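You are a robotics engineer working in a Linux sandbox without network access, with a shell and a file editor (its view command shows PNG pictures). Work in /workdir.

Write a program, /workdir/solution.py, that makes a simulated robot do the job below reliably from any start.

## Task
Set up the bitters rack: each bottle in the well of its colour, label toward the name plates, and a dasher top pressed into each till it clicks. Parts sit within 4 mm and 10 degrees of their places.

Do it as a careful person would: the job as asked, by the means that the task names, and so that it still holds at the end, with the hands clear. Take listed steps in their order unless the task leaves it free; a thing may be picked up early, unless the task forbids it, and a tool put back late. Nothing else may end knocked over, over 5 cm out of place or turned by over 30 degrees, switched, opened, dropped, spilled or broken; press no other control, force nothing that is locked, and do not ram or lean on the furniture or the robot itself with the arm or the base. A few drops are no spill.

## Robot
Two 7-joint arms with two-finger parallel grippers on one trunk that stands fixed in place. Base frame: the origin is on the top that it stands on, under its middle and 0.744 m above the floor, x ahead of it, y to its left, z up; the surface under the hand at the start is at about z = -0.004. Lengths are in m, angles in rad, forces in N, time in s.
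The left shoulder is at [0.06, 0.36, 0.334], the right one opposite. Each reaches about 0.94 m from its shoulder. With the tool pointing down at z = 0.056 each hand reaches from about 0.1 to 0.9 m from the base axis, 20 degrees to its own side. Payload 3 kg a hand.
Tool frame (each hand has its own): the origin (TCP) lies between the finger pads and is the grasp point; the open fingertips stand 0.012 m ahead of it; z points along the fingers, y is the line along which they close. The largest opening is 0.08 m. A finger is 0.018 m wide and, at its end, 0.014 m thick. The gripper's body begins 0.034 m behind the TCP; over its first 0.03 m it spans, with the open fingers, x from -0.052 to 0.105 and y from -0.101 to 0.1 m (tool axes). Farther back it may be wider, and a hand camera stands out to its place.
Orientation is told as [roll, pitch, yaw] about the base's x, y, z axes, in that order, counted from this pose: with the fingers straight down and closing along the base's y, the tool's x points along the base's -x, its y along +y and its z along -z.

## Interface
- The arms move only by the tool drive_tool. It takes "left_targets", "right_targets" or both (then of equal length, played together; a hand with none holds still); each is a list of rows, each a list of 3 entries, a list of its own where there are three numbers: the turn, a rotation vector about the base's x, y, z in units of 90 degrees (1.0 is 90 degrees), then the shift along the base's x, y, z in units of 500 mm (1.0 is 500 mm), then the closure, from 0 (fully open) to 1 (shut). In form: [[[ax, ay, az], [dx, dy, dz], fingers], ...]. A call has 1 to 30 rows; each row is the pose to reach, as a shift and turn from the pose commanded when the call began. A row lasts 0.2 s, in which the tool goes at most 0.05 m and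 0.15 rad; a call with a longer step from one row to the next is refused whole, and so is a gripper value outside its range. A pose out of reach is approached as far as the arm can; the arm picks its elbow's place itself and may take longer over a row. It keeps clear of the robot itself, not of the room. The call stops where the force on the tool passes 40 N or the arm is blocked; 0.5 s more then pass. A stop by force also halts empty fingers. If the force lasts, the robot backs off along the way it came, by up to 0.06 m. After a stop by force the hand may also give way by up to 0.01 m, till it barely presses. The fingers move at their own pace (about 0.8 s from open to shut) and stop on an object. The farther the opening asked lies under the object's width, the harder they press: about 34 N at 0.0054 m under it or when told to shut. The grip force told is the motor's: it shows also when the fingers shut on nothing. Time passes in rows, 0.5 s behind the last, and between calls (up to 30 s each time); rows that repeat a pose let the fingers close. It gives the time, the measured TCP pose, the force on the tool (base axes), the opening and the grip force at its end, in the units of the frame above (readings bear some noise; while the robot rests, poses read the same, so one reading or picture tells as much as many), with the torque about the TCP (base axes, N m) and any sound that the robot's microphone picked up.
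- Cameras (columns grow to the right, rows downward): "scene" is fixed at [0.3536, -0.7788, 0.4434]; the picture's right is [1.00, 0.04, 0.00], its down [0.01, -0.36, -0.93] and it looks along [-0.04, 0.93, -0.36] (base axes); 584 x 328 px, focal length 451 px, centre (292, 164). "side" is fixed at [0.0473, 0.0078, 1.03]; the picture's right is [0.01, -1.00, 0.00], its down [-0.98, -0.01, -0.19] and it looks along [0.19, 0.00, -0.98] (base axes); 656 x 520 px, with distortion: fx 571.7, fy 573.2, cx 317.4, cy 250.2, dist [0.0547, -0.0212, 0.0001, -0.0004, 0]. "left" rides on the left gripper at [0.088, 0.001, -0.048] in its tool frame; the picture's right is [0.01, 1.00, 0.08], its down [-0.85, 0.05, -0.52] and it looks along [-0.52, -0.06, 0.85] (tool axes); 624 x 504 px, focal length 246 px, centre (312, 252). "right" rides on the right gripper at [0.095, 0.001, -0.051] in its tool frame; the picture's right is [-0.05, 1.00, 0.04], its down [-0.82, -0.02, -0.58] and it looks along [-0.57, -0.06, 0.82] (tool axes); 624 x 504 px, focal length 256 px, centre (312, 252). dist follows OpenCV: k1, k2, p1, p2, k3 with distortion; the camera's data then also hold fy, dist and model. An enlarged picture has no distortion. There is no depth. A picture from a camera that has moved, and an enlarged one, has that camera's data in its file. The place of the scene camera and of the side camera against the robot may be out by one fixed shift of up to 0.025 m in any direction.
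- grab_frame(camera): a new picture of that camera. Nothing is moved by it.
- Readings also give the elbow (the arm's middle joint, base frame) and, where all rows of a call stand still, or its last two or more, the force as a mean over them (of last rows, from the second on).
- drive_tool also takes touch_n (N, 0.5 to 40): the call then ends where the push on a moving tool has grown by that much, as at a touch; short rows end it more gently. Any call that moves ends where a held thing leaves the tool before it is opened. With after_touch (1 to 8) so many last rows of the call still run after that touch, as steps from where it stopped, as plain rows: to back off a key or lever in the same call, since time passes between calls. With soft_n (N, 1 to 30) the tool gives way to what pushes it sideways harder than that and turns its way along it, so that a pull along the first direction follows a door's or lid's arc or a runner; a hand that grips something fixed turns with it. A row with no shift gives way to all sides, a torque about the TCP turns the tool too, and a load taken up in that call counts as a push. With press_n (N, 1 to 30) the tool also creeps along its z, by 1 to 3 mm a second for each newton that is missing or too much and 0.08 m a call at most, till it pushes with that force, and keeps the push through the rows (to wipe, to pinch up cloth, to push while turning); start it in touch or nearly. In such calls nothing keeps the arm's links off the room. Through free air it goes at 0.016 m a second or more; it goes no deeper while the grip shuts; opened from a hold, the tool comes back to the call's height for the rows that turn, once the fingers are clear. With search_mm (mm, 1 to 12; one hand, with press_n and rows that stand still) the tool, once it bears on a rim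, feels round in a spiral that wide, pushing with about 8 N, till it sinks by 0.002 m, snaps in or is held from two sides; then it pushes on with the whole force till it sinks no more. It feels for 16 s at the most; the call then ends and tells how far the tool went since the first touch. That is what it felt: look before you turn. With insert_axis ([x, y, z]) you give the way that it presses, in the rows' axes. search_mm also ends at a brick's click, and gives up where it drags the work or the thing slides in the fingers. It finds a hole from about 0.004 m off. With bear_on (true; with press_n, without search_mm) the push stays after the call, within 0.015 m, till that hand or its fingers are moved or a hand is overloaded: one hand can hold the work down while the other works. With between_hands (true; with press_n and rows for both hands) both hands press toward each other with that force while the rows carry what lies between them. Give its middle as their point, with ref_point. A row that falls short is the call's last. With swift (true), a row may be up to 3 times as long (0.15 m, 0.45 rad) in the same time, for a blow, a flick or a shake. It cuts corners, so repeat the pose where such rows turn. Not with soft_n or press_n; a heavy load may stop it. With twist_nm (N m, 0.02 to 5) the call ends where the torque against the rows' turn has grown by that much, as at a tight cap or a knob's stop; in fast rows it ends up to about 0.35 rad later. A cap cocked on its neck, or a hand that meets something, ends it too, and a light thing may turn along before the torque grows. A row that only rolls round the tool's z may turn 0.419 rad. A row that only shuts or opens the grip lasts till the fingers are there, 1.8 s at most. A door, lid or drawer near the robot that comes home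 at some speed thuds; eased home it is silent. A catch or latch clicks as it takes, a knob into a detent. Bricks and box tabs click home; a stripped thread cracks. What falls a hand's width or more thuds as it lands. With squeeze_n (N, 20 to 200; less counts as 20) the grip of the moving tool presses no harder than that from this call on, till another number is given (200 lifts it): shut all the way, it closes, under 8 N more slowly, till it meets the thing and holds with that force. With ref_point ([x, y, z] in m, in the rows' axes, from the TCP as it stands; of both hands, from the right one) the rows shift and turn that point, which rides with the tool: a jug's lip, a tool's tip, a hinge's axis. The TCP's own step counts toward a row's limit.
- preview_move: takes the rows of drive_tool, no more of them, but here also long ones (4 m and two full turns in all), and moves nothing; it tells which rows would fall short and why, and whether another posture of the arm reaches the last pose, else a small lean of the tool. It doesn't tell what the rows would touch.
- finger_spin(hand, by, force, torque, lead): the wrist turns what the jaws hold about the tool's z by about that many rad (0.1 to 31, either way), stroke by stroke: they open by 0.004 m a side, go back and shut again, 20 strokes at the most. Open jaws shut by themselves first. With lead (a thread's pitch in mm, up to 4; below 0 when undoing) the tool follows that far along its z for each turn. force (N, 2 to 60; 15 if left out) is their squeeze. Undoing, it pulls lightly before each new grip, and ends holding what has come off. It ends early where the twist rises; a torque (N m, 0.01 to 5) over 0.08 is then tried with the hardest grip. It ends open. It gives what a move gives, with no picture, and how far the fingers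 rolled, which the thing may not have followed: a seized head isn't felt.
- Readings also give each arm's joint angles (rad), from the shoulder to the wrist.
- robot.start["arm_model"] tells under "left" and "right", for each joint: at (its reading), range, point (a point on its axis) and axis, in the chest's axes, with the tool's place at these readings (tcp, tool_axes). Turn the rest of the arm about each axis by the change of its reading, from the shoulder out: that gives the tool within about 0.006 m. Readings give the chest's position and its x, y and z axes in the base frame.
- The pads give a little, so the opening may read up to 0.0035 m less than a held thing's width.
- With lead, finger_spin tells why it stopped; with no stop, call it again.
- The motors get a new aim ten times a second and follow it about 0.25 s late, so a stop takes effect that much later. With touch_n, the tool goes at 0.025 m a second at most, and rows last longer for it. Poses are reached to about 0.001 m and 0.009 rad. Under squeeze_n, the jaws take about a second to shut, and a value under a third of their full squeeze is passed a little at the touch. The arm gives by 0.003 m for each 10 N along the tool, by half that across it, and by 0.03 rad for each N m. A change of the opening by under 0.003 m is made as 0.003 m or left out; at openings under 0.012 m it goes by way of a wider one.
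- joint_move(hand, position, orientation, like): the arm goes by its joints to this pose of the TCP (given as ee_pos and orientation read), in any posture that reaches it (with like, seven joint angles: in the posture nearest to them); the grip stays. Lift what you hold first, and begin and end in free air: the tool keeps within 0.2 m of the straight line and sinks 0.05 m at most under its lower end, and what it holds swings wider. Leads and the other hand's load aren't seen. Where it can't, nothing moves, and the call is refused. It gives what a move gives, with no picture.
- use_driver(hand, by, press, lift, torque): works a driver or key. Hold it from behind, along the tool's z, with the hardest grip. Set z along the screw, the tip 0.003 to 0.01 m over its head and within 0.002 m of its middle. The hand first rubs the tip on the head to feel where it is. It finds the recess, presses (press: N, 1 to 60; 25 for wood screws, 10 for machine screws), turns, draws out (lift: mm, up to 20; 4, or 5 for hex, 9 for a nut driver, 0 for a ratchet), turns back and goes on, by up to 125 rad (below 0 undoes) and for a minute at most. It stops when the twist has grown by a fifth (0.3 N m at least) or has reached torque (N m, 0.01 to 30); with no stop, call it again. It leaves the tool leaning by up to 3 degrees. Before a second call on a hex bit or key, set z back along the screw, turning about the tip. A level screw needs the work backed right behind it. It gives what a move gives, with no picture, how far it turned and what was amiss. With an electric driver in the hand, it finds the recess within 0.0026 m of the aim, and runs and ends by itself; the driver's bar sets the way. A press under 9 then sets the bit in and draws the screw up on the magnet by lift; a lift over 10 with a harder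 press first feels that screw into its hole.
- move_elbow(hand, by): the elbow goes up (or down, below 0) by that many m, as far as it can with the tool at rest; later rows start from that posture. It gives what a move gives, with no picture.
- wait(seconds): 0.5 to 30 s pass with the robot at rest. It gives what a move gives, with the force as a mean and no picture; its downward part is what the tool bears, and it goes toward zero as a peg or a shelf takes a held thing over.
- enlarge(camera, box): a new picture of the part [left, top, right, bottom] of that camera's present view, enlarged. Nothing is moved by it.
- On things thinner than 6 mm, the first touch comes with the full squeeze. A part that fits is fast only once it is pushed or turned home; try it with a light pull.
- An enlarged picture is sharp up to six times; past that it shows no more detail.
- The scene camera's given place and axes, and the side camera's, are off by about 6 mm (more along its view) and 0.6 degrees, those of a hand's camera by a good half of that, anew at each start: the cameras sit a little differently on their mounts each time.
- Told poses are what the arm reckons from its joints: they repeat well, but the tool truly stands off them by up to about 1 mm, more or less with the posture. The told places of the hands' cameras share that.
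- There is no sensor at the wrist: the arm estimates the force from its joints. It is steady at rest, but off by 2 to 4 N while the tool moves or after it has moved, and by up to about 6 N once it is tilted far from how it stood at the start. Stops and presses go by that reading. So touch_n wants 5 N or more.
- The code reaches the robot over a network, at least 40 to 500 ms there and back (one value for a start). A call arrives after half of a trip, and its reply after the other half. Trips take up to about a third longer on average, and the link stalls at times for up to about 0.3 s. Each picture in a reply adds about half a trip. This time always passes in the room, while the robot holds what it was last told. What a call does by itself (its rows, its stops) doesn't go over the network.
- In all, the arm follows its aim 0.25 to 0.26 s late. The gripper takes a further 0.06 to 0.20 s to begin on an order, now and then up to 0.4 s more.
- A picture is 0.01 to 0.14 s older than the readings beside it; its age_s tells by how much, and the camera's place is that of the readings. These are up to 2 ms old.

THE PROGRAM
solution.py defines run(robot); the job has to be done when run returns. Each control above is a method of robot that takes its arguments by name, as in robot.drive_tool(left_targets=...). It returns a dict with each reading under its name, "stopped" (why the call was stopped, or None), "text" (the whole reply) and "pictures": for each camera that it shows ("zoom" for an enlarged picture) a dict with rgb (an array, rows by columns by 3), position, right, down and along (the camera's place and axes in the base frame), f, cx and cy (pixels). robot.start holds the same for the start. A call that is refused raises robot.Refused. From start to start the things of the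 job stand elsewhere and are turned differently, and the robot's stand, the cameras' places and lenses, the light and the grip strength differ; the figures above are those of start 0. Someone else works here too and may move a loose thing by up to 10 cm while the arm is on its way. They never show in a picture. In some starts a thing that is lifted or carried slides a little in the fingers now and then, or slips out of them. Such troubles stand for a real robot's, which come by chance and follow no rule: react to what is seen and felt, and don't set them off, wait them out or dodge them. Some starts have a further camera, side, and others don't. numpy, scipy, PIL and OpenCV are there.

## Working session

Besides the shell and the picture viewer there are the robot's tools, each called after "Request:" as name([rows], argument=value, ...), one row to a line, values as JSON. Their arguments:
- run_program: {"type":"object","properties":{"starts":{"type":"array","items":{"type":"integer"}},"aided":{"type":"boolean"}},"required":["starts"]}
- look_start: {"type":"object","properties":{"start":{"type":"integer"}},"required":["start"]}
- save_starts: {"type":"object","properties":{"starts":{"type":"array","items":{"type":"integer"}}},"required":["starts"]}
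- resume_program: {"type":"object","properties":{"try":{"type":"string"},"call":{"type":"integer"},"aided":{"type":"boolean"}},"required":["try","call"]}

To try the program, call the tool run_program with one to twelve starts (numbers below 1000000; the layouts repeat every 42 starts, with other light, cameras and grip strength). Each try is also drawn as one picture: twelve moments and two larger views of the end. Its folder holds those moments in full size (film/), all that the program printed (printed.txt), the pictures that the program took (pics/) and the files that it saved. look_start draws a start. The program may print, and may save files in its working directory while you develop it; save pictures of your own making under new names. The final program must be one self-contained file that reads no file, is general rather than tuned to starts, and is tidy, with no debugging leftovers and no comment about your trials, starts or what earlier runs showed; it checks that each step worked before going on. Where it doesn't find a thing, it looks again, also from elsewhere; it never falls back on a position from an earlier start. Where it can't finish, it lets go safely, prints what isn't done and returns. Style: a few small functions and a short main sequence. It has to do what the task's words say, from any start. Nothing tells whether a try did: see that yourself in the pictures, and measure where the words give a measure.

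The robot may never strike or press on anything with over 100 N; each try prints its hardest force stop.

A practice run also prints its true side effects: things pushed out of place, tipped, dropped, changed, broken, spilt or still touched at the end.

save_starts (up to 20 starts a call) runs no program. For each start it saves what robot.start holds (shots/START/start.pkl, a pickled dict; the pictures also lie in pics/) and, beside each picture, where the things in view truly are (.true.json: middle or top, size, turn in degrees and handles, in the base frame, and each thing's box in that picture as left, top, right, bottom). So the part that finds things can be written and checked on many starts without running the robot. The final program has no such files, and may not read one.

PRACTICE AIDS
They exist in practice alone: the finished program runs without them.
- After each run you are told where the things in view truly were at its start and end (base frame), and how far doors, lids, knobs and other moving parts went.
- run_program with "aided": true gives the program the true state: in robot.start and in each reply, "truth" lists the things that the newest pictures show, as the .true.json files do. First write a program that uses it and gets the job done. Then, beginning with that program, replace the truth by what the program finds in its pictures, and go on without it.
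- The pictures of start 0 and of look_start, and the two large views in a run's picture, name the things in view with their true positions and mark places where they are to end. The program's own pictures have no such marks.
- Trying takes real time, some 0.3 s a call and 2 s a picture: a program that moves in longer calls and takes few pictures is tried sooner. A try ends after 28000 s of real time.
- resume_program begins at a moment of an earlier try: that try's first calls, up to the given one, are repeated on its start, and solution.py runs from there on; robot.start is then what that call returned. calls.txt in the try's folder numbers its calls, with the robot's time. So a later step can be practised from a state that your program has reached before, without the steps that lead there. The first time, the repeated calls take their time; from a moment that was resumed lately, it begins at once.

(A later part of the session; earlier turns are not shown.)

```bash
cd /workdir; ls; ls dev; wc -l dev/p*.py; cat dev/ev.sh dev/pic.py dev/build.sh
```

```text
dev
pics
runs
shots
solution.py
start0
view
build.sh
cam.py
col.py
debug.py
e1.py
e10.py
e11.py
e12.py
e13.py
e14.py
e15.py
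e16.py
e17.py
e18.py
e2.py
e3.py
e4.py
e5.py
e6.py
e7.py
e8.py
e9.py
ed.py
ev.sh
faces.pkl
kin.py
lib.py
off2.py
offplan.py
old
ortho.py
p1_geo.py
p2_arm.py
p3_plan.py
p4_look.py
p4_see.py
p5_job.py
pic.py
plotlay.py
probe.py
probe2.py
probe3.py
runlog.py
s1.py
sheet.py
show.py
t1.py
t2.py
t3.py
t4.py
t5.py
t6.py
t7.py
t8.py
t9.py
tables
truth.py
u1.py
u10.py
u11.py
u12.py
u13.py
u14.py
u2.py
u3.py
u4.py
u5.py
u6.py
u7.py
u8.py
u9.py
v020
v021
v022
v1.py
v2.py
v3.py
  221 dev/p1_geo.py
  244 dev/p2_arm.py
  300 dev/p3_plan.py
  219 dev/p4_look.py
  237 dev/p4_see.py
  268 dev/p5_job.py
   10 dev/pic.py
   21 dev/plotlay.py
   35 dev/probe.py
   16 dev/probe2.py
   15 dev/probe3.py
 1586 total
awk -F'[][]' -v a=$3 -v b=$4 '$2>=a && $2<=b' /workdir/runs/0$1_start$2/events.txt | grep -v "${5:-chart_table\|locate top top}" | cut -c1-210
from lib import *
# pic.py cols w run:call,call ... (draws the logged fits)
ims=[];lab=[]
for a in sys.argv[3:]:
    r,c=a.split(':'); r=r.split('/'); w,L=calibrated(f'/workdir/runs/{int(r[0]):03d}_start{r[1]}')
    for l in L:
        if str(l['call']) in c.split(','):
            T=[replace(w.rack,pose=P) if n=='rack' else top_at(P,w.size) if n=='top' else bottle_at(n.split()[0],P,w.size) for n,_,P,_ in l['fits']]
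            ims.append(draw(mkview(w,l),T,False)); lab.append(f"{r[1]}:{l['call']} {l['tag']} "+' '.join('%.2f'%f[3] for f in l['fits']))
W=int(sys.argv[2]); save('a.jpg',sheet(ims,int(sys.argv[1]),W,W*504//624,lab))
cd /workdir/dev; cat p1_geo.py p2_arm.py p3_plan.py p4_look.py p4_see.py p5_job.py $1 > ../solution.py; python3 -m py_compile ../solution.py; rm -rf ../__pycache__
```

```bash
cd /workdir/dev; cat p1_geo.py p2_arm.py
```

```text
"""Sets up the bitters rack: each bottle into its well, then a dasher top pressed into each.

The hand cameras find the parts by fitting their outlines. A bottle is carried by its neck.
A top is picked with the hand tilted, stood in a neck, and pressed home with the fingertips.
"""
from dataclasses import dataclass, field, replace
from itertools import product

import cv2
import numpy as np
from numpy.linalg import inv, norm
from scipy import ndimage
from scipy.optimize import least_squares, linear_sum_assignment
from scipy.sparse.csgraph import dijkstra
from scipy.spatial.transform import Rotation

X, Y, UP = np.eye(3)
DOWNWARD = np.diag([-1.0, 1.0, -1.0, 1.0])
FLAVOURS = ("orange", "celery", "cherry", "lemon", "lavender")
RNG = np.random.default_rng(0)


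class Setback(Exception):
    """A step went otherwise than planned, so the table has to be looked at again."""


# ---------------------------------------------------------------- geometry

def frame(shift=(0, 0, 0), turn=(0, 0, 0)):
    """The pose with this position and this rotation vector."""
    pose = np.eye(4)
    pose[:3, :3] = Rotation.from_rotvec(turn).as_matrix()
    pose[:3, 3] = shift
    return pose


def pose_with(position, *axes):
    return frame(position, Rotation.from_matrix(np.transpose(axes)).as_rotvec())


def spin(axis, degrees):
    return frame(turn=axis * np.radians(degrees))


def raised(pose, height):
    return frame(UP * height) @ pose


def carried(pose, points):
    """Points given in a pose, or in a stack of poses, as the outer frame has them."""
    return points @ np.swapaxes(pose[..., :3, :3], -1, -2) + pose[..., None, :3, 3]


def turn_between(start, end):
    return Rotation.from_matrix(end[..., :3, :3] @ np.swapaxes(start[..., :3, :3], -1, -2)).as_rotvec()


def lying(position, heading):
    """The pose of a thing on its side: its z points along the heading, its x up."""
    return frame(position, UP * heading) @ spin(Y, 90) @ spin(UP, 180)


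def grid(*axes):
    return np.array(list(product(*axes)), float)


class Part:
    """A convex piece, lofted through rounded rectangles (z, half x, half y, radius) in mm."""

    def __init__(self, *sections, at=np.eye(4)):
        sections = np.array(sections) / 1000
        angles = np.radians([quarter + step for quarter in range(0, 360, 90) for step in range(0, 91, 15)])
        corners = np.repeat([[1, 1], [-1, 1], [-1, -1], [1, -1]], 7, axis=0)
        rings = [np.c_[corners * [hx - r, hy - r] + r * np.c_[np.cos(angles), np.sin(angles)], np.full(28, z)]
                 for z, hx, hy, r in sections]
        self.points = carried(at, np.unique(np.vstack(rings).round(6), axis=0))
        low, high = sections[[0, -1], 0]
        widest = sections[sections[:, 1].argmax()]
        self.half, self.radius = np.r_[widest[1:3], (high - low) / 2], widest[3]
        self.to_middle = inv(at @ frame(UP * (low + high) / 2))

    def distance(self, points):
        """How far the points are from the piece's bounding prism."""
        out = np.maximum(abs(carried(self.to_middle, points)) - self.half + [self.radius, self.radius, 0], 0)
        return np.hypot(np.maximum(np.hypot(out[..., 0], out[..., 1]) - self.radius, 0), out[..., 2])


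def turned(*profile, at=np.eye(4)):
    return Part(*[(z, r, r, r) for z, r in profile], at=at)


def slab(half_x, half_y, low, high, at=np.eye(4)):
    return Part((low, half_x, half_y, 0), (high, half_x, half_y, 0), at=at)


# Shapes at their nominal size. Labels and name plates lie toward a shape's -y.
TOP = [turned((-19.2, 5.1), (-17.7, 6.1), (-7.6, 6.5)), turned((-7.6, 11), (3, 11), (5.6, 4)),
       turned((4.5, 3.7), (19.2, 2.2))]
BOTTLE = [Part((0, 20, 20, 5), (72, 20, 20, 5), (86, 10, 10, 10)), turned((86, 10.2), (104, 10.2))]
RACK = [slab(175, 49, 0, 38)]
PLATES = [slab(27.2, 11, 39.1, 39.3, frame([0.0694 * k, -0.032, 0])) for k in range(-2, 3)]
WELLS = np.array([[0.0694 * k, 0.013, 0.0135] for k in range(-2, 3)])
LEAFLET = [slab(217, 1, 0, 325, spin(X, -32)), slab(100, 50, 0, 150, frame(Y * 0.15))]
BLOCK = [slab(106, 21, 0, 16)]
BLOCK_ON_EDGE = [slab(106, 8, 0, 42)]
COLLAR_RADIUS, SPOUT_TIP, NECK_GRIP, TOP_SEAT = 0.011, 0.019, 0.099, 0.1135
WELL_DEPTH, CORK_DEPTH = 0.025, 0.0105

ROBOT_BODY = [turned((-10, 55), (55, 55)), turned((55, 44), (102, 44)), slab(95, 29, 102, 122, frame(X * -0.025)),
              turned(*[(z, 25) for z in range(0, 901, 100)], at=frame([-0.005, 0, 0.12]) @ spin(Y, -11.5))]
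ROBOT_BODY += [part for y in (0.36, -0.36) for part in (
    turned((-10, 70), (60, 70), at=frame([0.06, y, 0])), turned((60, 62), (280, 62), at=frame([0.06, y, 0])),
    slab(88, 92, -10, 20, frame([-0.018, y, 0])), slab(75, 72, 20, 100, frame([-0.01, y, 0])))]
# The robot's own guard keeps the hands this far from the bases of the arms.
GUARDED = [turned((low, radius), (high, radius), at=frame([0.06, y, 0]))
           for y in (0.36, -0.36) for low, high, radius in ((-10, 190, 81), (15, 170, 92), (32, 150, 101))]
OUT_OF_SIGHT = [slab(100, 2000, 0, 2000, frame(X * -0.33)), slab(2000, 2000, 900, 2000)]
# The table stands in a corner of the room, with a wall behind it and one to its left.
TABLE, TABLE_HALF = [slab(2000, 2000, -100, 0)], np.array([0.438, 0.672])
WALLS = [slab(500, 2000, 0, 2000, frame(X * 0.95)), slab(2000, 500, 0, 2000, frame(Y * 1.34))]

# Rough colours, as red, green and blue.
TABLE_TOP, PAPER, BRASS = (78, 88, 100), (200, 190, 172), (135, 95, 38)
DARK_WOOD, PALE_WOOD = (98, 64, 42), (205, 155, 105)
LIQUIDS = dict(zip(FLAVOURS, ((195, 118, 52), (140, 152, 68), (160, 58, 56), (192, 166, 78), (106, 72, 124))))
INKS = dict(zip(FLAVOURS, ((215, 120, 35), (75, 155, 80), (200, 65, 58), (205, 180, 40), (120, 72, 165))))
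LIQUID, SHOULDER = (Part((low, 20.2, 20.2, 7.4), (70.5, 20.2, 20.2, 7.4), (85, 11, 11, 11)) for low in (6.2, 67))
COLUMN = Part((6.2, 19.6, 19.6, 7), (66, 19.6, 19.6, 7))
BAND = turned((85, 11), (92.7, 11))


@dataclass
class Look:
    """How a part shows in pictures from between two elevations: by its colour, as brighter, or by any contrast."""
    part: Part
    colour: tuple
    shine: float = 0.0
    contrast: float = 0.0
    lowest: float = -90
    highest: float = 90


@dataclass(eq=False)
class Thing:
    """Something on the table: the room that the hands leave around it, and other poses it may have till it is known."""
    name: str
    parts: list
    pose: np.ndarray
    size: float = 1.0
    margin: float = 0.003
    looks: list = ()
    guesses: list = ()
    known: bool = False

    @property
    def place(self):
        return self.pose[:3, 3]

    @property
    def middle(self):
        return (self.extent().min(axis=0) + self.extent().max(axis=0)) / 2

    @property
    def upright(self):
        return self.pose[2, 2] > 0.9

    def point(self, local):
        return carried(self.pose, np.atleast_2d(local) * self.size).reshape(np.shape(local))

    def distance(self, points):
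        local = carried(inv(self.pose), points) / self.size
        return self.size * np.min([part.distance(local) for part in self.parts], axis=0)

    def extent(self):
        points = np.vstack([part.points for part in self.parts]) * self.size
        return np.vstack([carried(pose, points) for pose in (self.pose, *self.guesses)])

    def same_place(self, other):
        return norm(self.extent() - other.extent(), axis=1).max() < 0.015


ROBOT, GUARD = Thing("robot", ROBOT_BODY, np.eye(4)), Thing("guard", GUARDED + OUT_OF_SIGHT, np.eye(4), margin=0.002)


def walls_at(table_pose):
    return Thing("walls", WALLS, table_pose, margin=0.025)


def bottle_at(flavour, pose, size):
    """A bottle. From above, its glass shoulder takes on the colour of the liquid."""
    looks = [Look(COLUMN, LIQUIDS[flavour], highest=18), Look(LIQUID, LIQUIDS[flavour], lowest=14),
             Look(SHOULDER, LIQUIDS[flavour], shine=0.4, lowest=10), Look(BAND, INKS[flavour], lowest=-35)]
    return Thing(f"{flavour} bottle", BOTTLE, pose, size, looks=looks)


def top_at(pose, size):
    looks = [Look(part, BRASS, contrast=0.25, highest=highest) for part, highest in zip(TOP, (45, 90, 90))]
    return Thing("top", TOP, pose, size, looks=looks)


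def seated_top(pose, size):
    """A top whose cork is out of sight in a neck."""
    top = top_at(pose, size)
    return replace(top, looks=top.looks[1:])


def crowding(centres, radii, things, reach):
    """For each set of spheres, a cost for coming near the things; infinite inside their margins."""
    middle = centres.mean(axis=1)
    bulk = (norm(centres - middle[:, None], axis=2) + radii).max(axis=1)
    cost = np.zeros(len(centres))
    for thing in things:
        near = thing.distance(middle) < bulk + thing.margin + 3 * reach
        cost[near] += gap_cost((thing.distance(centres[near]) - radii).min(axis=1) - thing.margin, reach)
    return cost


def gap_cost(gap, reach):
    return np.where(gap > 0, np.exp(-abs(gap) / reach), np.inf)


# ---------------------------------------------------------------- the arms

LINK_RADII = np.array([60, 60, 60, 60, 60, 57, 57, 58, 58, 58, 45, 36, 36, 60, 52, 50, 50, 47]) / 1000
LINK_PLAY = np.array([15] * 13 + [12, 5, 0, 3, 5]) / 1000
PALM = np.array([(x, y, -41, 7) for x in (-14, 0, 14) for y in range(-96, 97, 12)]) / 1000
CASING = np.array([(0, y, -57, 23) for y in range(-80, 81, 20)] + [(0, y, -82, 31) for y in range(-72, 73, 24)]
                  + [(-41, 0, -58, 16), (-41, 0, -73, 16), (45, 0, -90, 12), (70, 0, -78, 14),
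                     (30, 60, -125, 32), (0, -82, -115, 25)]) / 1000
FINGER = np.array([(x, y, z, 3) for x in (-6, 0, 6) for y in (3, 11) for z in (-5, 2, 9)]
                  + [(0, 14, -16, 9), (0, 17, -26, 11)]) / 1000


class Arm:
    """One arm: its kinematics, its shape as spheres, and the commands that move it."""

    def __init__(self, robot, name):
        self.robot, self.name, self.side = robot, name, 1 if name == "left" else -1
        self.reading, self.held, self.origin, self.closure = robot.start, None, None, 0.0
        model, chest = robot.start["arm_model"][name], np.array(robot.start["chest position"])
        self.zero, (self.low, self.high) = np.array(model["at"]), np.array(model["range"]).T
        self.points, self.axes = model["point"] + chest, model["axis"] / norm(model["axis"], axis=1)[:, None]
        self.tool = pose_with(model["tcp"] + chest, *model["tool_axes"])
        self.lens = robot.start["pictures"][name]
        self.mount = inv(self.pose) @ camera_pose(self.lens)
        self.mount_error = np.zeros((2, 3))
        self.aim = self.pose
        self.rest, self.trail, self.barred, self.snapped = self.joints, [], [], False

    @property
    def pose(self):
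        turn = Rotation.from_euler("xyz", self.reading[self.name + "_orientation"]).as_rotvec()
        return frame(self.reading[self.name + "_ee_pos"], turn) @ DOWNWARD

    @property
    def joints(self):
        return np.array(self.reading[self.name + "_joint angles"])

    @property
    def width(self):
        return self.reading[self.name + "_width"]

    def chain(self, postures):
        """The tool's pose and each joint's point and axis, for each posture."""
        pose = np.tile(np.eye(4), (len(postures), 1, 1))
        step, points, axes = pose.copy(), [], []
        for angle, point, axis in zip((postures - self.zero).T, self.points, self.axes):
            points.append(pose[:, :3] @ np.r_[point, 1])
            axes.append(pose[:, :3, :3] @ axis)
            step[:, :3, :3] = Rotation.from_rotvec(angle[:, None] * axis).as_matrix()
            step[:, :3, 3] = point - step[:, :3, :3] @ point
            pose = pose @ step
        return pose @ self.tool, np.stack(points, 1), np.stack(axes, 1)

    def solve(self, goals, postures, rounds=30):
        """Postures that reach the goals, found from these seeds, and which of them succeed."""
        middle, half = (self.high + self.low) / 2, (self.high - self.low) / 2
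        stops = np.where(half < 2, half - 0.05, np.pi)
        for left in range(rounds, 0, -1):
            pose, points, axes = self.chain(postures)
            error = np.c_[(goals - pose)[:, :3, 3], 0.3 * turn_between(pose, goals)]
            rates = joint_rates(pose, points, axes)
            jacobian = rates.transpose(0, 2, 1)
            ease = -0.15 * (left > 8) * ((postures - middle) / half)[..., None] ** 9
            push = np.linalg.solve(jacobian @ rates + 2e-4 * np.eye(6), error[..., None] - jacobian @ ease)
            step = (rates @ push + ease)[..., 0]
            postures = postures + step / np.maximum(1, abs(step).max(axis=1, keepdims=True) / 0.5)
            postures = middle + np.clip((postures - middle + np.pi) % (2 * np.pi) - np.pi, -stops, stops)
        return postures, (norm(error, axis=1) < 5e-4) & (self.slack(postures) > 0.049)

    def slack(self, postures):
        return np.minimum(postures - self.low, self.high - postures).min(axis=1)

    def links(self, postures):
        """The tool's poses and the centres of the links' spheres, from the shoulder to the flange."""
        pose, points, axes = self.chain(postures)
        _, shoulder, upper, elbow, _, wrist, flange = points.transpose(1, 0, 2)
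        _, lift, _, bend, fore, tilt, _ = axes.transpose(1, 0, 2)
        centres = [shoulder + d * lift for d in (-0.07, 0.07)]
        centres += [shoulder + k * (upper - shoulder) for k in (0.35, 0.55, 0.78)]
        centres += [elbow + d * bend for d in (-0.055, 0.055)]
        centres += [wrist + back * self.side * fore + out * tilt for back, out in (
            (0.33, 0), (0.28, 0), (0.23, 0), (0.18, 0.045), (0.125, 0.08), (0.07, 0.09), (0, 0.07), (0, 0))]
        centres += [flange - back * pose[:, :3, 2] for back in (0.14, 0.09, 0.035)]
        return pose, np.stack(centres, 1)

    def casing(self):
        return np.vstack([CASING, np.r_[self.mount[:3] @ [0, 0, -0.012, 1], 0.024]])

    def hand(self, opening):
        """The hand as spheres (x, y, z, radius) in the tool's frame."""
        finger = FINGER + [0, opening / 2, 0, 0]
        return np.vstack([PALM, self.casing(), finger, finger * [1, -1, 1, 1]])

    def hand_thing(self):
        """The part of the hand that its own camera sees."""
        parts = [slab(22, 104, -60, -34)]
        for side in (-1, 1):
            parts += [slab(9, 7.5, -8, 12, frame(Y * side * (self.width / 2 + 0.0075))),
                      slab(11, 13, -36, -6, frame(Y * side * (self.width / 2 + 0.016)))]
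        return Thing("hand", parts, self.pose)

    def load(self):
        """The held thing where it now is; its own pose is kept in the tool's frame."""
        return replace(self.held, pose=self.pose @ self.held.pose)

    def is_at(self, goal, tolerance):
        return norm((goal - self.pose)[:3, 3]) < tolerance and norm(turn_between(goal, self.pose)) < 10 * tolerance

    def note(self, reply, goal):
        """Takes in a reply, and makes sure that what was held still is."""
        self.reading = reply
        self.snapped |= "snap" in (reply.get("heard") or "")
        arrived = self.is_at(goal, 0.003)
        self.aim = goal if arrived and not reply["stopped"] else self.pose
        if self.held and (self.width < 0.002 or "left the tool" in (reply["stopped"] or "")):
            lost, self.held = self.held, None
            lost.pose = self.origin[-1] @ lost.pose
            raise Setback(f"the {lost.name} left the fingers")
        return arrived

    def rows(self, poses):
        return {self.name + "_targets": [
            [(turn_between(self.aim, pose) * 2 / np.pi).tolist(), (2 * (pose - self.aim)[:3, 3]).tolist(), self.closure]
            for pose in poses]}

    def trace(self, poses, **options):
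        """Takes the tool through the poses; tells whether it got to the last."""
        if len(poses) > 30:
            return self.trace(poses[:30], **options) and self.trace(poses[30:], **options)
        return self.note(self.robot.drive_tool(**self.rows(poses), **options), poses[-1])

    def drive(self, goal, step=0.012, **options):
        """Moves the tool straight to the goal; tells whether it got there."""
        shift, turn = (goal - self.aim)[:3, 3], self.aim[:3, :3].T @ turn_between(self.aim, goal)
        count = int(max(norm(shift) / step, norm(turn) / 0.1)) + 1
        way = [frame(shift * k) @ self.aim @ frame(turn=turn * k) for k in np.arange(1, count + 1) / count]
        return self.trace(way, **options)

    def grip(self, opening):
        self.closure = 1 - opening / 0.08
        self.trace([self.aim])

    def glide(self, posture):
        """Moves slowly, in rows, along the way that the joints would take to the posture, if rows can get there."""
        way = self.chain(np.linspace(self.joints, posture, 200))[0]
        rows = np.cumsum(np.maximum(norm(np.diff(way[:, :3, 3], axis=0), axis=1) / 0.018,
                                    norm(turn_between(way[:-1], way[1:]), axis=1) / 0.09))
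        way = way[1:][np.searchsorted(rows, np.linspace(0, rows[-1], int(rows[-1]) + 2)[1:])]
        if "short by" not in self.robot.preview_move(**self.rows(way[::-1 - len(way) // 30][::-1]))["text"]:
            self.trace(way)

    def swing(self, posture):
        """Moves to the posture: by the joints, but gliding with a load or where that is refused."""
        goal = self.chain(posture[None])[0][0]
        angles = Rotation.from_matrix((goal @ DOWNWARD)[:3, :3]).as_euler("xyz")
        self.trail.append(self.joints)
        if self.held:
            self.glide(posture)
        try:
            if not self.held or abs(self.joints - posture).max() > 0.15:
                self.note(self.robot.joint_move(hand=self.name, position=goal[:3, 3].tolist(),
                                                orientation=angles.tolist(), like=posture.tolist()), goal)
        except self.robot.Refused:
            self.glide(posture)
        if self.reading["stopped"] or not self.is_at(goal, 0.01):
            self.barred.append(posture)
            raise Setback(f"the {self.name} arm fell short of its goal")


def joint_rates(pose, points, axes):
    """How each joint shifts and turns the tool."""
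    return np.concatenate([np.cross(axes, pose[:, None, :3, 3] - points), 0.3 * axes], 2)


def camera_pose(picture):
    return pose_with(picture["position"], picture["right"], picture["down"], picture["along"])


@dataclass
class World:
    """What is known of the table. Bottles are kept by flavour, and so are the tops that stand in them."""
    arms: list
    fixtures: list
    table_pose: np.ndarray = None
    rack: Thing = None
    flavours: list = FLAVOURS
    bottles: dict = field(default_factory=dict)
    tops: dict = field(default_factory=dict)
    loose_tops: list = field(default_factory=list)
    racked: set = field(default_factory=set)
    clicked: set = field(default_factory=set)
    setbacks: int = 0

    @property
    def height(self):
        return self.rack.place[2] if self.rack else 0.0

    @property
    def size(self):
        return self.rack.size if self.rack else 1.0

    @property
    def unracked(self):
        return [flavour for flavour in self.flavours if flavour not in self.racked]

    @property
    def untopped(self):
        return [flavour for flavour in self.flavours if flavour not in self.tops]

    def on_table(self, points, border=0.0):
        return (abs(carried(inv(self.table_pose), points)[..., :2]) < TABLE_HALF - border).all(axis=-1)

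    def well(self, flavour):
        """Where that bottle is to stand."""
        return self.rack.pose @ frame(WELLS[self.flavours.index(flavour)] * self.size)

    def seat(self, flavour):
        """Where a top stands in that bottle."""
        return self.bottles[flavour].pose @ frame(UP * TOP_SEAT * self.size)

    def follow_rack(self):
        """Puts what stands in the rack where the rack now is."""
        for flavour in self.racked:
            self.bottles[flavour].pose = self.well(flavour)
        for flavour, top in self.tops.items():
            top.pose = self.seat(flavour)

    def forget(self, thing):
        """Strikes a thing that is not where it was thought to be from what has been found and done."""
        self.racked = {flavour for flavour in self.racked if self.bottles[flavour] is not thing}
        self.tops = {flavour: top for flavour, top in self.tops.items() if top is not thing and flavour in self.racked}
        self.loose_tops = [top for top in self.loose_tops if top is not thing]
        self.clicked &= set(self.tops)

    def things(self):
        things = self.rack, *self.fixtures, *self.bottles.values(), *self.tops.values(), *self.loose_tops
        return [thing for thing in things if thing]

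    def obstacles(self, but=None):
        skipped = [but] + [arm.held for arm in self.arms]
        table = Thing("table", TABLE, frame(UP * self.height), margin=0.001)
        return [thing for thing in self.things() if thing not in skipped] + [ROBOT, GUARD, table]
```

```bash
cd /workdir/dev; cat p3_plan.py
```

```text
# ---------------------------------------------------------------- planning

HOVER = 0.045


def link_gaps(world, arm, postures, things, other_at_rest=True):
    """For each posture, the room that its links have to spare: from the other arm, each other and each thing."""
    pose, links = arm.links(postures)
    other = next(each for each in world.arms if each is not arm)
    other_pose, other_links = other.links((other.rest if other_at_rest else other.joints)[None])
    mine = np.concatenate([links, carried(pose, arm.casing()[:, :3])], 1)
    theirs = np.concatenate([other_links, carried(other_pose, other.casing()[:, :3])], 1)
    radii = np.r_[LINK_RADII, arm.casing()[:, 3]]

    def gap(first, spheres, second):
        apart = norm(mine[:, first, None] - spheres[:, None, second], axis=3)
        return (apart - radii[first, None] - radii[second]).min(axis=(1, 2))

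    return np.transpose([
        gap(slice(4, None), theirs, slice(None)) - 0.04,
        np.minimum(gap(slice(13, None), mine, slice(0, 5)) - 0.015, gap(slice(18, None), mine, slice(7, 13)) - 0.005),
        *[(thing.distance(links) - LINK_RADII - LINK_PLAY)[:, 4:].min(axis=1) - thing.margin for thing in things]])


def posture_cost(arm, postures, gaps):
    """A cost for narrow gaps, and for being like a posture that has given trouble."""
    return (4 * gap_cost(gaps[:, 0], 0.035) + gap_cost(gaps[:, 1], 0.015) + gap_cost(gaps[:, 2:], 0.025).sum(axis=1)
            + sum(5 * np.exp(-norm(postures - barred, axis=1) / 0.3) for barred in arm.barred))


def reach(world, arm, goals, hovers, costs, things, opening=0.08, room=0.008):
    """For each tool pose, entered from its hover: what that costs, and the best posture at the hover."""
    hand = arm.hand(opening)
    for poses, weight in ((goals, 2.5), (hovers, 0.5)):
        costs = costs + weight * crowding(carried(poses, hand[:, :3]), hand[:, 3], things, room)
    best = np.argsort(costs - RNG.exponential(1.0, len(goals)))[:min(120, np.isfinite(costs).sum())]
    result, postures = np.full(len(goals), np.inf), np.zeros((len(goals), 7))
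    if len(best) == 0:
        return result, postures
    index = np.repeat(best, min(80, 1800 // len(best)))
    seeds = RNG.uniform([-1, -0.6, -1, 1.6, -1.5, 0.2, -3.6], [1, 0.9, 1, 2.7, 1.5, 1.9, 2.0], (len(index), 7))
    seeds[1::5, 4:] = seeds[1::5, 4:] * [1, -0.4, 1] + [np.pi, 0, np.pi]
    wrists = goals[index, :3] @ [0, 0, -0.2, 1] - arm.points[0]
    seeds[:, 0] += np.arctan2(wrists[:, 1], wrists[:, 0]) * arm.axes[0, 2]
    low, solved = arm.solve(goals[index], seeds)
    high, lifted = arm.solve(hovers[index], low, rounds=5)
    for k, cost in zip(*rate_postures(world, arm, low, high, solved & lifted, things)):
        if costs[index[k]] + cost < result[index[k]]:
            result[index[k]], postures[index[k]] = costs[index[k]] + cost, high[k]
    return result, postures


def rate_postures(world, arm, low, high, solved, things):
    """Prefers postures with room, that move freely, elbow up, on the arm's own side and near the present one."""
    usable = np.flatnonzero(solved & (abs(high - low).max(axis=1) < 0.45))
    if len(usable) == 0:
        return [], []
    low, high = low[usable], high[usable]
    pose, points, axes = arm.chain(low)
    freedom = np.linalg.svd(joint_rates(pose, points, axes), compute_uv=False)[:, -1]
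    cost = sum(posture_cost(arm, each, link_gaps(world, arm, each, things)) for each in (low, high))
    cost += 2 * np.exp(-np.minimum(arm.slack(low), arm.slack(high)) / 0.12) + 2 * abs(high - low).max(axis=1)
    cost += 4 * gap_cost(freedom - 0.02, 0.025) + 0.08 * (low[:, 0] ** 4 + low[:, 4] ** 4)
    cost += 2 * (0.66 - points[:, 3, 2]) + 2 * np.maximum(-arm.side * points[:, 5, 1], 0)
    return usable, cost + 0.1 * norm(high - arm.joints, axis=1)


def best_posture(world, arms, goals, hovers, costs=0.0, opening=0.08):
    """The arm that best reaches one of the goals, its posture at the hover, and which goal that is."""
    choices = [(*reach(world, arm, goals, hovers, costs, world.obstacles(), opening), arm) for arm in arms]
    costs, postures, arm = min(choices, key=lambda choice: choice[0].min())
    if np.isinf(costs.min()):
        raise Setback("no posture of the arm reaches there")
    return arm, postures[costs.argmin()], costs.argmin()


def passing_cost(world, arm, ends):
    """A function that rates postures on the way between the ends. They may come as near things as the ends do."""
    spheres = arm.hand(arm.width)
    if arm.held:
        load = arm.held.point(np.vstack([part.points[::3] for part in arm.held.parts]))
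        spheres = np.vstack([spheres, np.c_[load, np.full(len(load), 0.004)]])
    at_ends = carried(arm.chain(ends)[0], spheres[:, :3])
    things = [replace(thing, margin=min(thing.margin, (thing.distance(at_ends) - spheres[:, 3]).min() - 0.001))
              for thing in world.obstacles()]
    leeway = np.maximum(0.003 - link_gaps(world, arm, ends, things, False).min(axis=0), 0)

    def rate(postures):
        near = crowding(carried(arm.chain(postures)[0], spheres[:, :3]), spheres[:, 3], things, 0.025)
        return 12 * near + 3 * posture_cost(arm, postures, link_gaps(world, arm, postures, things, False) + leeway)

    return rate


def leg_cost(start, end, rate):
    """What a straight move of the joints costs: its length, weighted by how near it passes things."""
    length = abs(end - start).max()
    return 0.3 + length * (1 + rate(np.linspace(start, end, int(length / 0.06) + 4)[1:-1]).mean())


def route(world, arm, goal):
    """Postures that lead clear of everything to the goal: over raised ones and, if need be, earlier and random ones."""
    ends = np.array([arm.joints, goal])
    nodes, rate, costs = list(ends), passing_cost(world, arm, ends), np.zeros((80, 80))
    for height in (0.06, 0.14, 0.26):
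        postures, solved = arm.solve(raised(arm.chain(ends)[0], height), ends, rounds=14)
        nodes += list(postures[solved])
    for earlier in (arm.trail[-3:] + [arm.rest], [], [], []):
        for i, j in zip(*np.triu_indices(len(nodes), 1)):
            costs[i, j] = costs[i, j] or leg_cost(nodes[i], nodes[j], rate)
        total, before = dijkstra(costs, directed=False, indices=0, return_predecessors=True)
        if np.isfinite(total[1]):
            path = [1]
            while before[path[0]] != 0:
                path.insert(0, before[path[0]])
            return [nodes[k] for k in path]
        nodes += earlier
        for bias, scatter in (([1, 1, 1], 0.4), ([6, 0.3, 1], 0.2), ([0.3, 6, 1], 0.2)):
            spare = RNG.dirichlet(bias, 100) @ [*ends, arm.rest] + RNG.normal(0, scatter, (100, 7))
            spare = spare[arm.slack(spare) > 0.05]
            nodes += list(spare[np.argsort(rate(spare))[:4]])
    arm.barred.append(goal)
    raise Setback(f"the {arm.name} arm has no clear way")


def follow(arm, start, posture):
    """Swings to the posture, in pieces short enough for the tool to go nearly straight."""
    way = arm.chain(np.linspace(start, posture, 9))[0][:, :3, 3]
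    bulge = norm(way - np.linspace(way[0], way[-1], 9), axis=1).max()
    sag = way[[0, -1], 2].min() - way[:, 2].min()
    if bulge > 0.1 or sag > 0.025 or abs(posture - start).max() > (1.0 if arm.held else 2.8):
        follow(arm, start, (start + posture) / 2)
        follow(arm, (start + posture) / 2, posture)
    else:
        arm.swing(posture)


def travel(world, arm, goal):
    """Takes the arm to a posture, after sending the other one to its rest."""
    for mover in sorted(world.arms, key=lambda each: each is arm):
        target = goal if mover is arm else mover.rest
        if abs(mover.joints - target).max() > (0.01 if mover is arm else 0.2):
            for posture in route(world, mover, target):
                follow(mover, mover.joints, posture)


def widen_rests(world):
    """Turns each arm's rest outward, out of the other one's way, as far as the walls allow."""
    for arm in world.arms:
        rests = grid(np.linspace(0, -0.9, 10), *arm.rest[1:, None])
        costs = posture_cost(arm, rests, link_gaps(world, arm, rests, world.fixtures)) + rests[:, 0]
        arm.rest = rests[costs.argmin()]


@dataclass
class Grips:
    """Ways to hold a thing: the tool's poses and their hovers in the thing's frame, and their costs."""
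    poses: np.ndarray
    hovers: np.ndarray
    costs: np.ndarray
    opening: float


@dataclass
class Pick:
    """How one hand picks a thing up, so that it can also put it where it belongs."""
    cost: float
    thing: Thing
    arm: Arm
    grip: np.ndarray
    hover: np.ndarray
    opening: float
    posture: np.ndarray
    places: np.ndarray
    place_costs: np.ndarray


def cheapest(picks):
    return min((pick for pick in picks if pick and np.isfinite(pick.cost)), key=lambda pick: pick.cost, default=None)


def plan_pick(world, thing, families, places=(), place_costs=0.0):
    """The best pick with one of the grips that also reaches one of the places, if any are given; or None."""
    things, picks = world.obstacles(but=thing), []
    for arm, grips in product(world.arms, families):
        body, poses = np.vstack([PALM, arm.casing()]), thing.pose @ grips.poses
        costs = grips.costs + crowding(carried(poses, body[:, :3]), body[:, 3], [thing], 0.001)
        costs, postures = reach(world, arm, poses, thing.pose @ grips.hovers, costs, things, grips.opening)
        usable = np.argsort(costs)[:min(np.isfinite(costs).sum(), 3 + 1500 // (1 + len(places)))]
        if len(usable) == 0:
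            continue
        costs = costs[usable, None]
        if len(places):
            goals = (np.array(places) @ grips.poses[usable, None]).reshape(-1, 4, 4)
            costs = (costs + np.zeros(len(places)) + place_costs).ravel()
            costs = reach(world, arm, goals, raised(goals, HOVER), costs, things, grips.opening)[0]
        k = usable[costs.reshape(len(usable), -1).min(axis=1).argmin()]
        picks.append(Pick(costs.min(), thing, arm, grips.poses[k], grips.hovers[k], grips.opening, postures[k],
                          places, place_costs))
    return cheapest(picks)


def neck_grips(bottle):
    """Grips round a bottle's neck, from any side; the straighter the better."""
    ways = grid(range(0, 360, 15), (-50, -30, -15, 0, 15, 30, 45))
    poses = np.array([raised(spin(UP, turn) @ spin(Y, tilt) @ DOWNWARD, NECK_GRIP * bottle.size + abs(tilt) * 5e-5)
                      for turn, tilt in ways])
    return Grips(poses, frame(bottle.pose[2, :3] * HOVER) @ poses, abs(ways[:, 1]) / 20, 0.042)


def grips_from_above(thing, ways, costs, width, sink):
    """Grips on a lying thing, with the fingertips `sink` below its axis.

    Each way is a place along the axis, a turn about the vertical, a shift toward the wrist, and a tilt.
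    """
    level = inv(thing.pose) @ lying(thing.place, np.arctan2(thing.pose[1, 2], thing.pose[0, 2]))
    poses, tips = [], grid((-0.009, 0.009), [0], [0.012])
    for along, turn, shift, tilt in ways * [thing.size, 1, thing.size, 1]:
        pose = frame(UP * along) @ spin(X, turn) @ frame(UP * shift) @ spin(Y, 90 - tilt) @ spin(X, 180)
        poses.append(level @ frame(-X * (sink * thing.size + carried(pose, tips)[:, 0].min())) @ pose)
    return Grips(np.array(poses), poses @ frame(-UP * HOVER), costs, width * thing.size + 0.011)


def body_grips(bottle, slants=(0,)):
    """Grips across a fallen bottle, best near its middle and leaning toward its neck. The first can stand it up."""
    turns, tilts = np.r_[slants, np.add(slants, 180)], (45, 35, 20, 0, -15, -24, -32)
    ways = grid((0.101, 0.066, 0.055, 0.035, 0.018), turns, [0], tilts)
    turn, tilt = np.radians(ways[:, [1, 3]].T)
    costs = 25 * abs(ways[:, 0] - 0.06) + 3 * abs(np.sin(turn)) + 7 * (1 - np.cos(turn) * np.sin(tilt))
    return grips_from_above(bottle, ways, costs, 0.055 + max(slants) / 4000, 0.009)


def setting_grips(top):
    """Grips on the collar, leaning so far toward the spout that the top can be stood in a neck."""
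    ways = grid([0.0025], [0], [0], (45, 37, 28))
    return grips_from_above(top, ways, (45 - ways[:, 3]) / 30, 2 * COLLAR_RADIUS, 0.0077)


def shifting_grips(top):
    """Grips for laying a top elsewhere: best across its collar, else from end to end, slantwise or by one end."""
    turns, backward = range(0, 360, 15), (-27, -25.5, -24, -21, -15)
    ways = np.vstack([grid([0], turns, [0], (-25, -18, -10, 0, 10, 20, 30, 38, 45)),
                      grid([0], turns, [0.009], (30, 42)),
                      grid([0], turns, [-0.009], backward), grid([0], (-8, 0, 8), (-0.0105, -0.012), backward)])
    _, turn, shift, tilt = ways.T
    slant = abs((turn + 90) % 180 - 90)
    ways[:, 0] = 0.013 * np.sign(shift * np.cos(np.radians(turn))) * (slant < 50)
    costs = np.interp(slant, [0, 30, 45, 60, 90], [0, 2, 3.5, 3, 1]) * np.where(shift, 2.5, 1)
    costs += abs(tilt) / 90 + 3 * (shift / 0.009) ** 2
    return [grips_from_above(top, ways[kind], costs[kind], width, 0.0077)
            for kind, width in ((slant < 20, 2 * COLLAR_RADIUS), (slant > 20, 2 * SPOUT_TIP))]


def seats(world):
    """The flavours, poses and costs of the ways a top can stand in a bottle; middle ones first, while there is room."""
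    return list(zip(*[(flavour, world.seat(flavour) @ spin(UP, turn), 0.5 * abs(world.flavours.index(flavour) - 2))
                      for flavour in world.untopped for turn in range(0, 360, 10)]))


def free_places(world, thing):
    """Poses on the table, turned at random, with room for the thing around them."""
    places = grid(np.arange(0.16, 0.46, 0.03), np.arange(-0.42, 0.43, 0.03), [world.height])
    gaps = [other.distance(places) for other in world.obstacles(but=thing) if other.parts is not TABLE]
    room = 0.027 + norm((thing.extent() - thing.middle)[:, :2], axis=1).max()
    free = (np.min(gaps, axis=0) > room) & world.on_table(places, 0.15)
    return np.array([frame(place, UP * heading) for place in places[free]
                     for heading in RNG.uniform(0, 2 * np.pi, 5)])


def plan_shift(world, thing):
    """A pick that lays a top or a fallen bottle where it is handy for setting it upright in its place; or None."""
    later = filled(world)
    if thing.parts is TOP:
        families, grips = shifting_grips(thing), setting_grips(thing)
        places, things = seats(later)[1], later.obstacles(thing)
    else:
        families, grips = [body_grips(thing, range(-40, 41, 20))], body_grips(thing)
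        places, things = free_places(world, thing), world.obstacles(thing)
    spots = free_places(world, thing) @ frame(-np.r_[thing.middle[:2], world.height]) @ thing.pose
    goals, costs = np.array(places) @ grips.poses[0], np.inf
    for arm in world.arms:
        setting = reach(world, arm, goals, raised(goals, HOVER), 0, things, grips.opening)[0].min()
        picking = reach(world, arm, spots @ grips.poses[0], spots @ grips.hovers[0], 0, things, room=0.02)[0]
        costs = np.minimum(costs, setting + picking)
    handy, costs = np.isfinite(costs), costs + 2 * norm(spots[:, :3, 3] - thing.place, axis=1)
    return plan_pick(world, thing, families, spots[handy], costs[handy]) if handy.any() else None


def filled(world):
    """The world as it will be with every bottle in its well."""
    return replace(world, bottles={key: replace(bottle, pose=world.well(key)) for key, bottle in world.bottles.items()})


def lookout(arm, eye, target, across):
    """The tool's pose that puts its camera at the eye, looking at the target, the picture's right near `across`."""
    along = (np.array(target) - eye) / norm(np.array(target) - eye)
    down = np.cross(along, across) / norm(np.cross(along, across))
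    return pose_with(eye, np.cross(down, along), down, along) @ spin(X, -10) @ inv(arm.mount)
```

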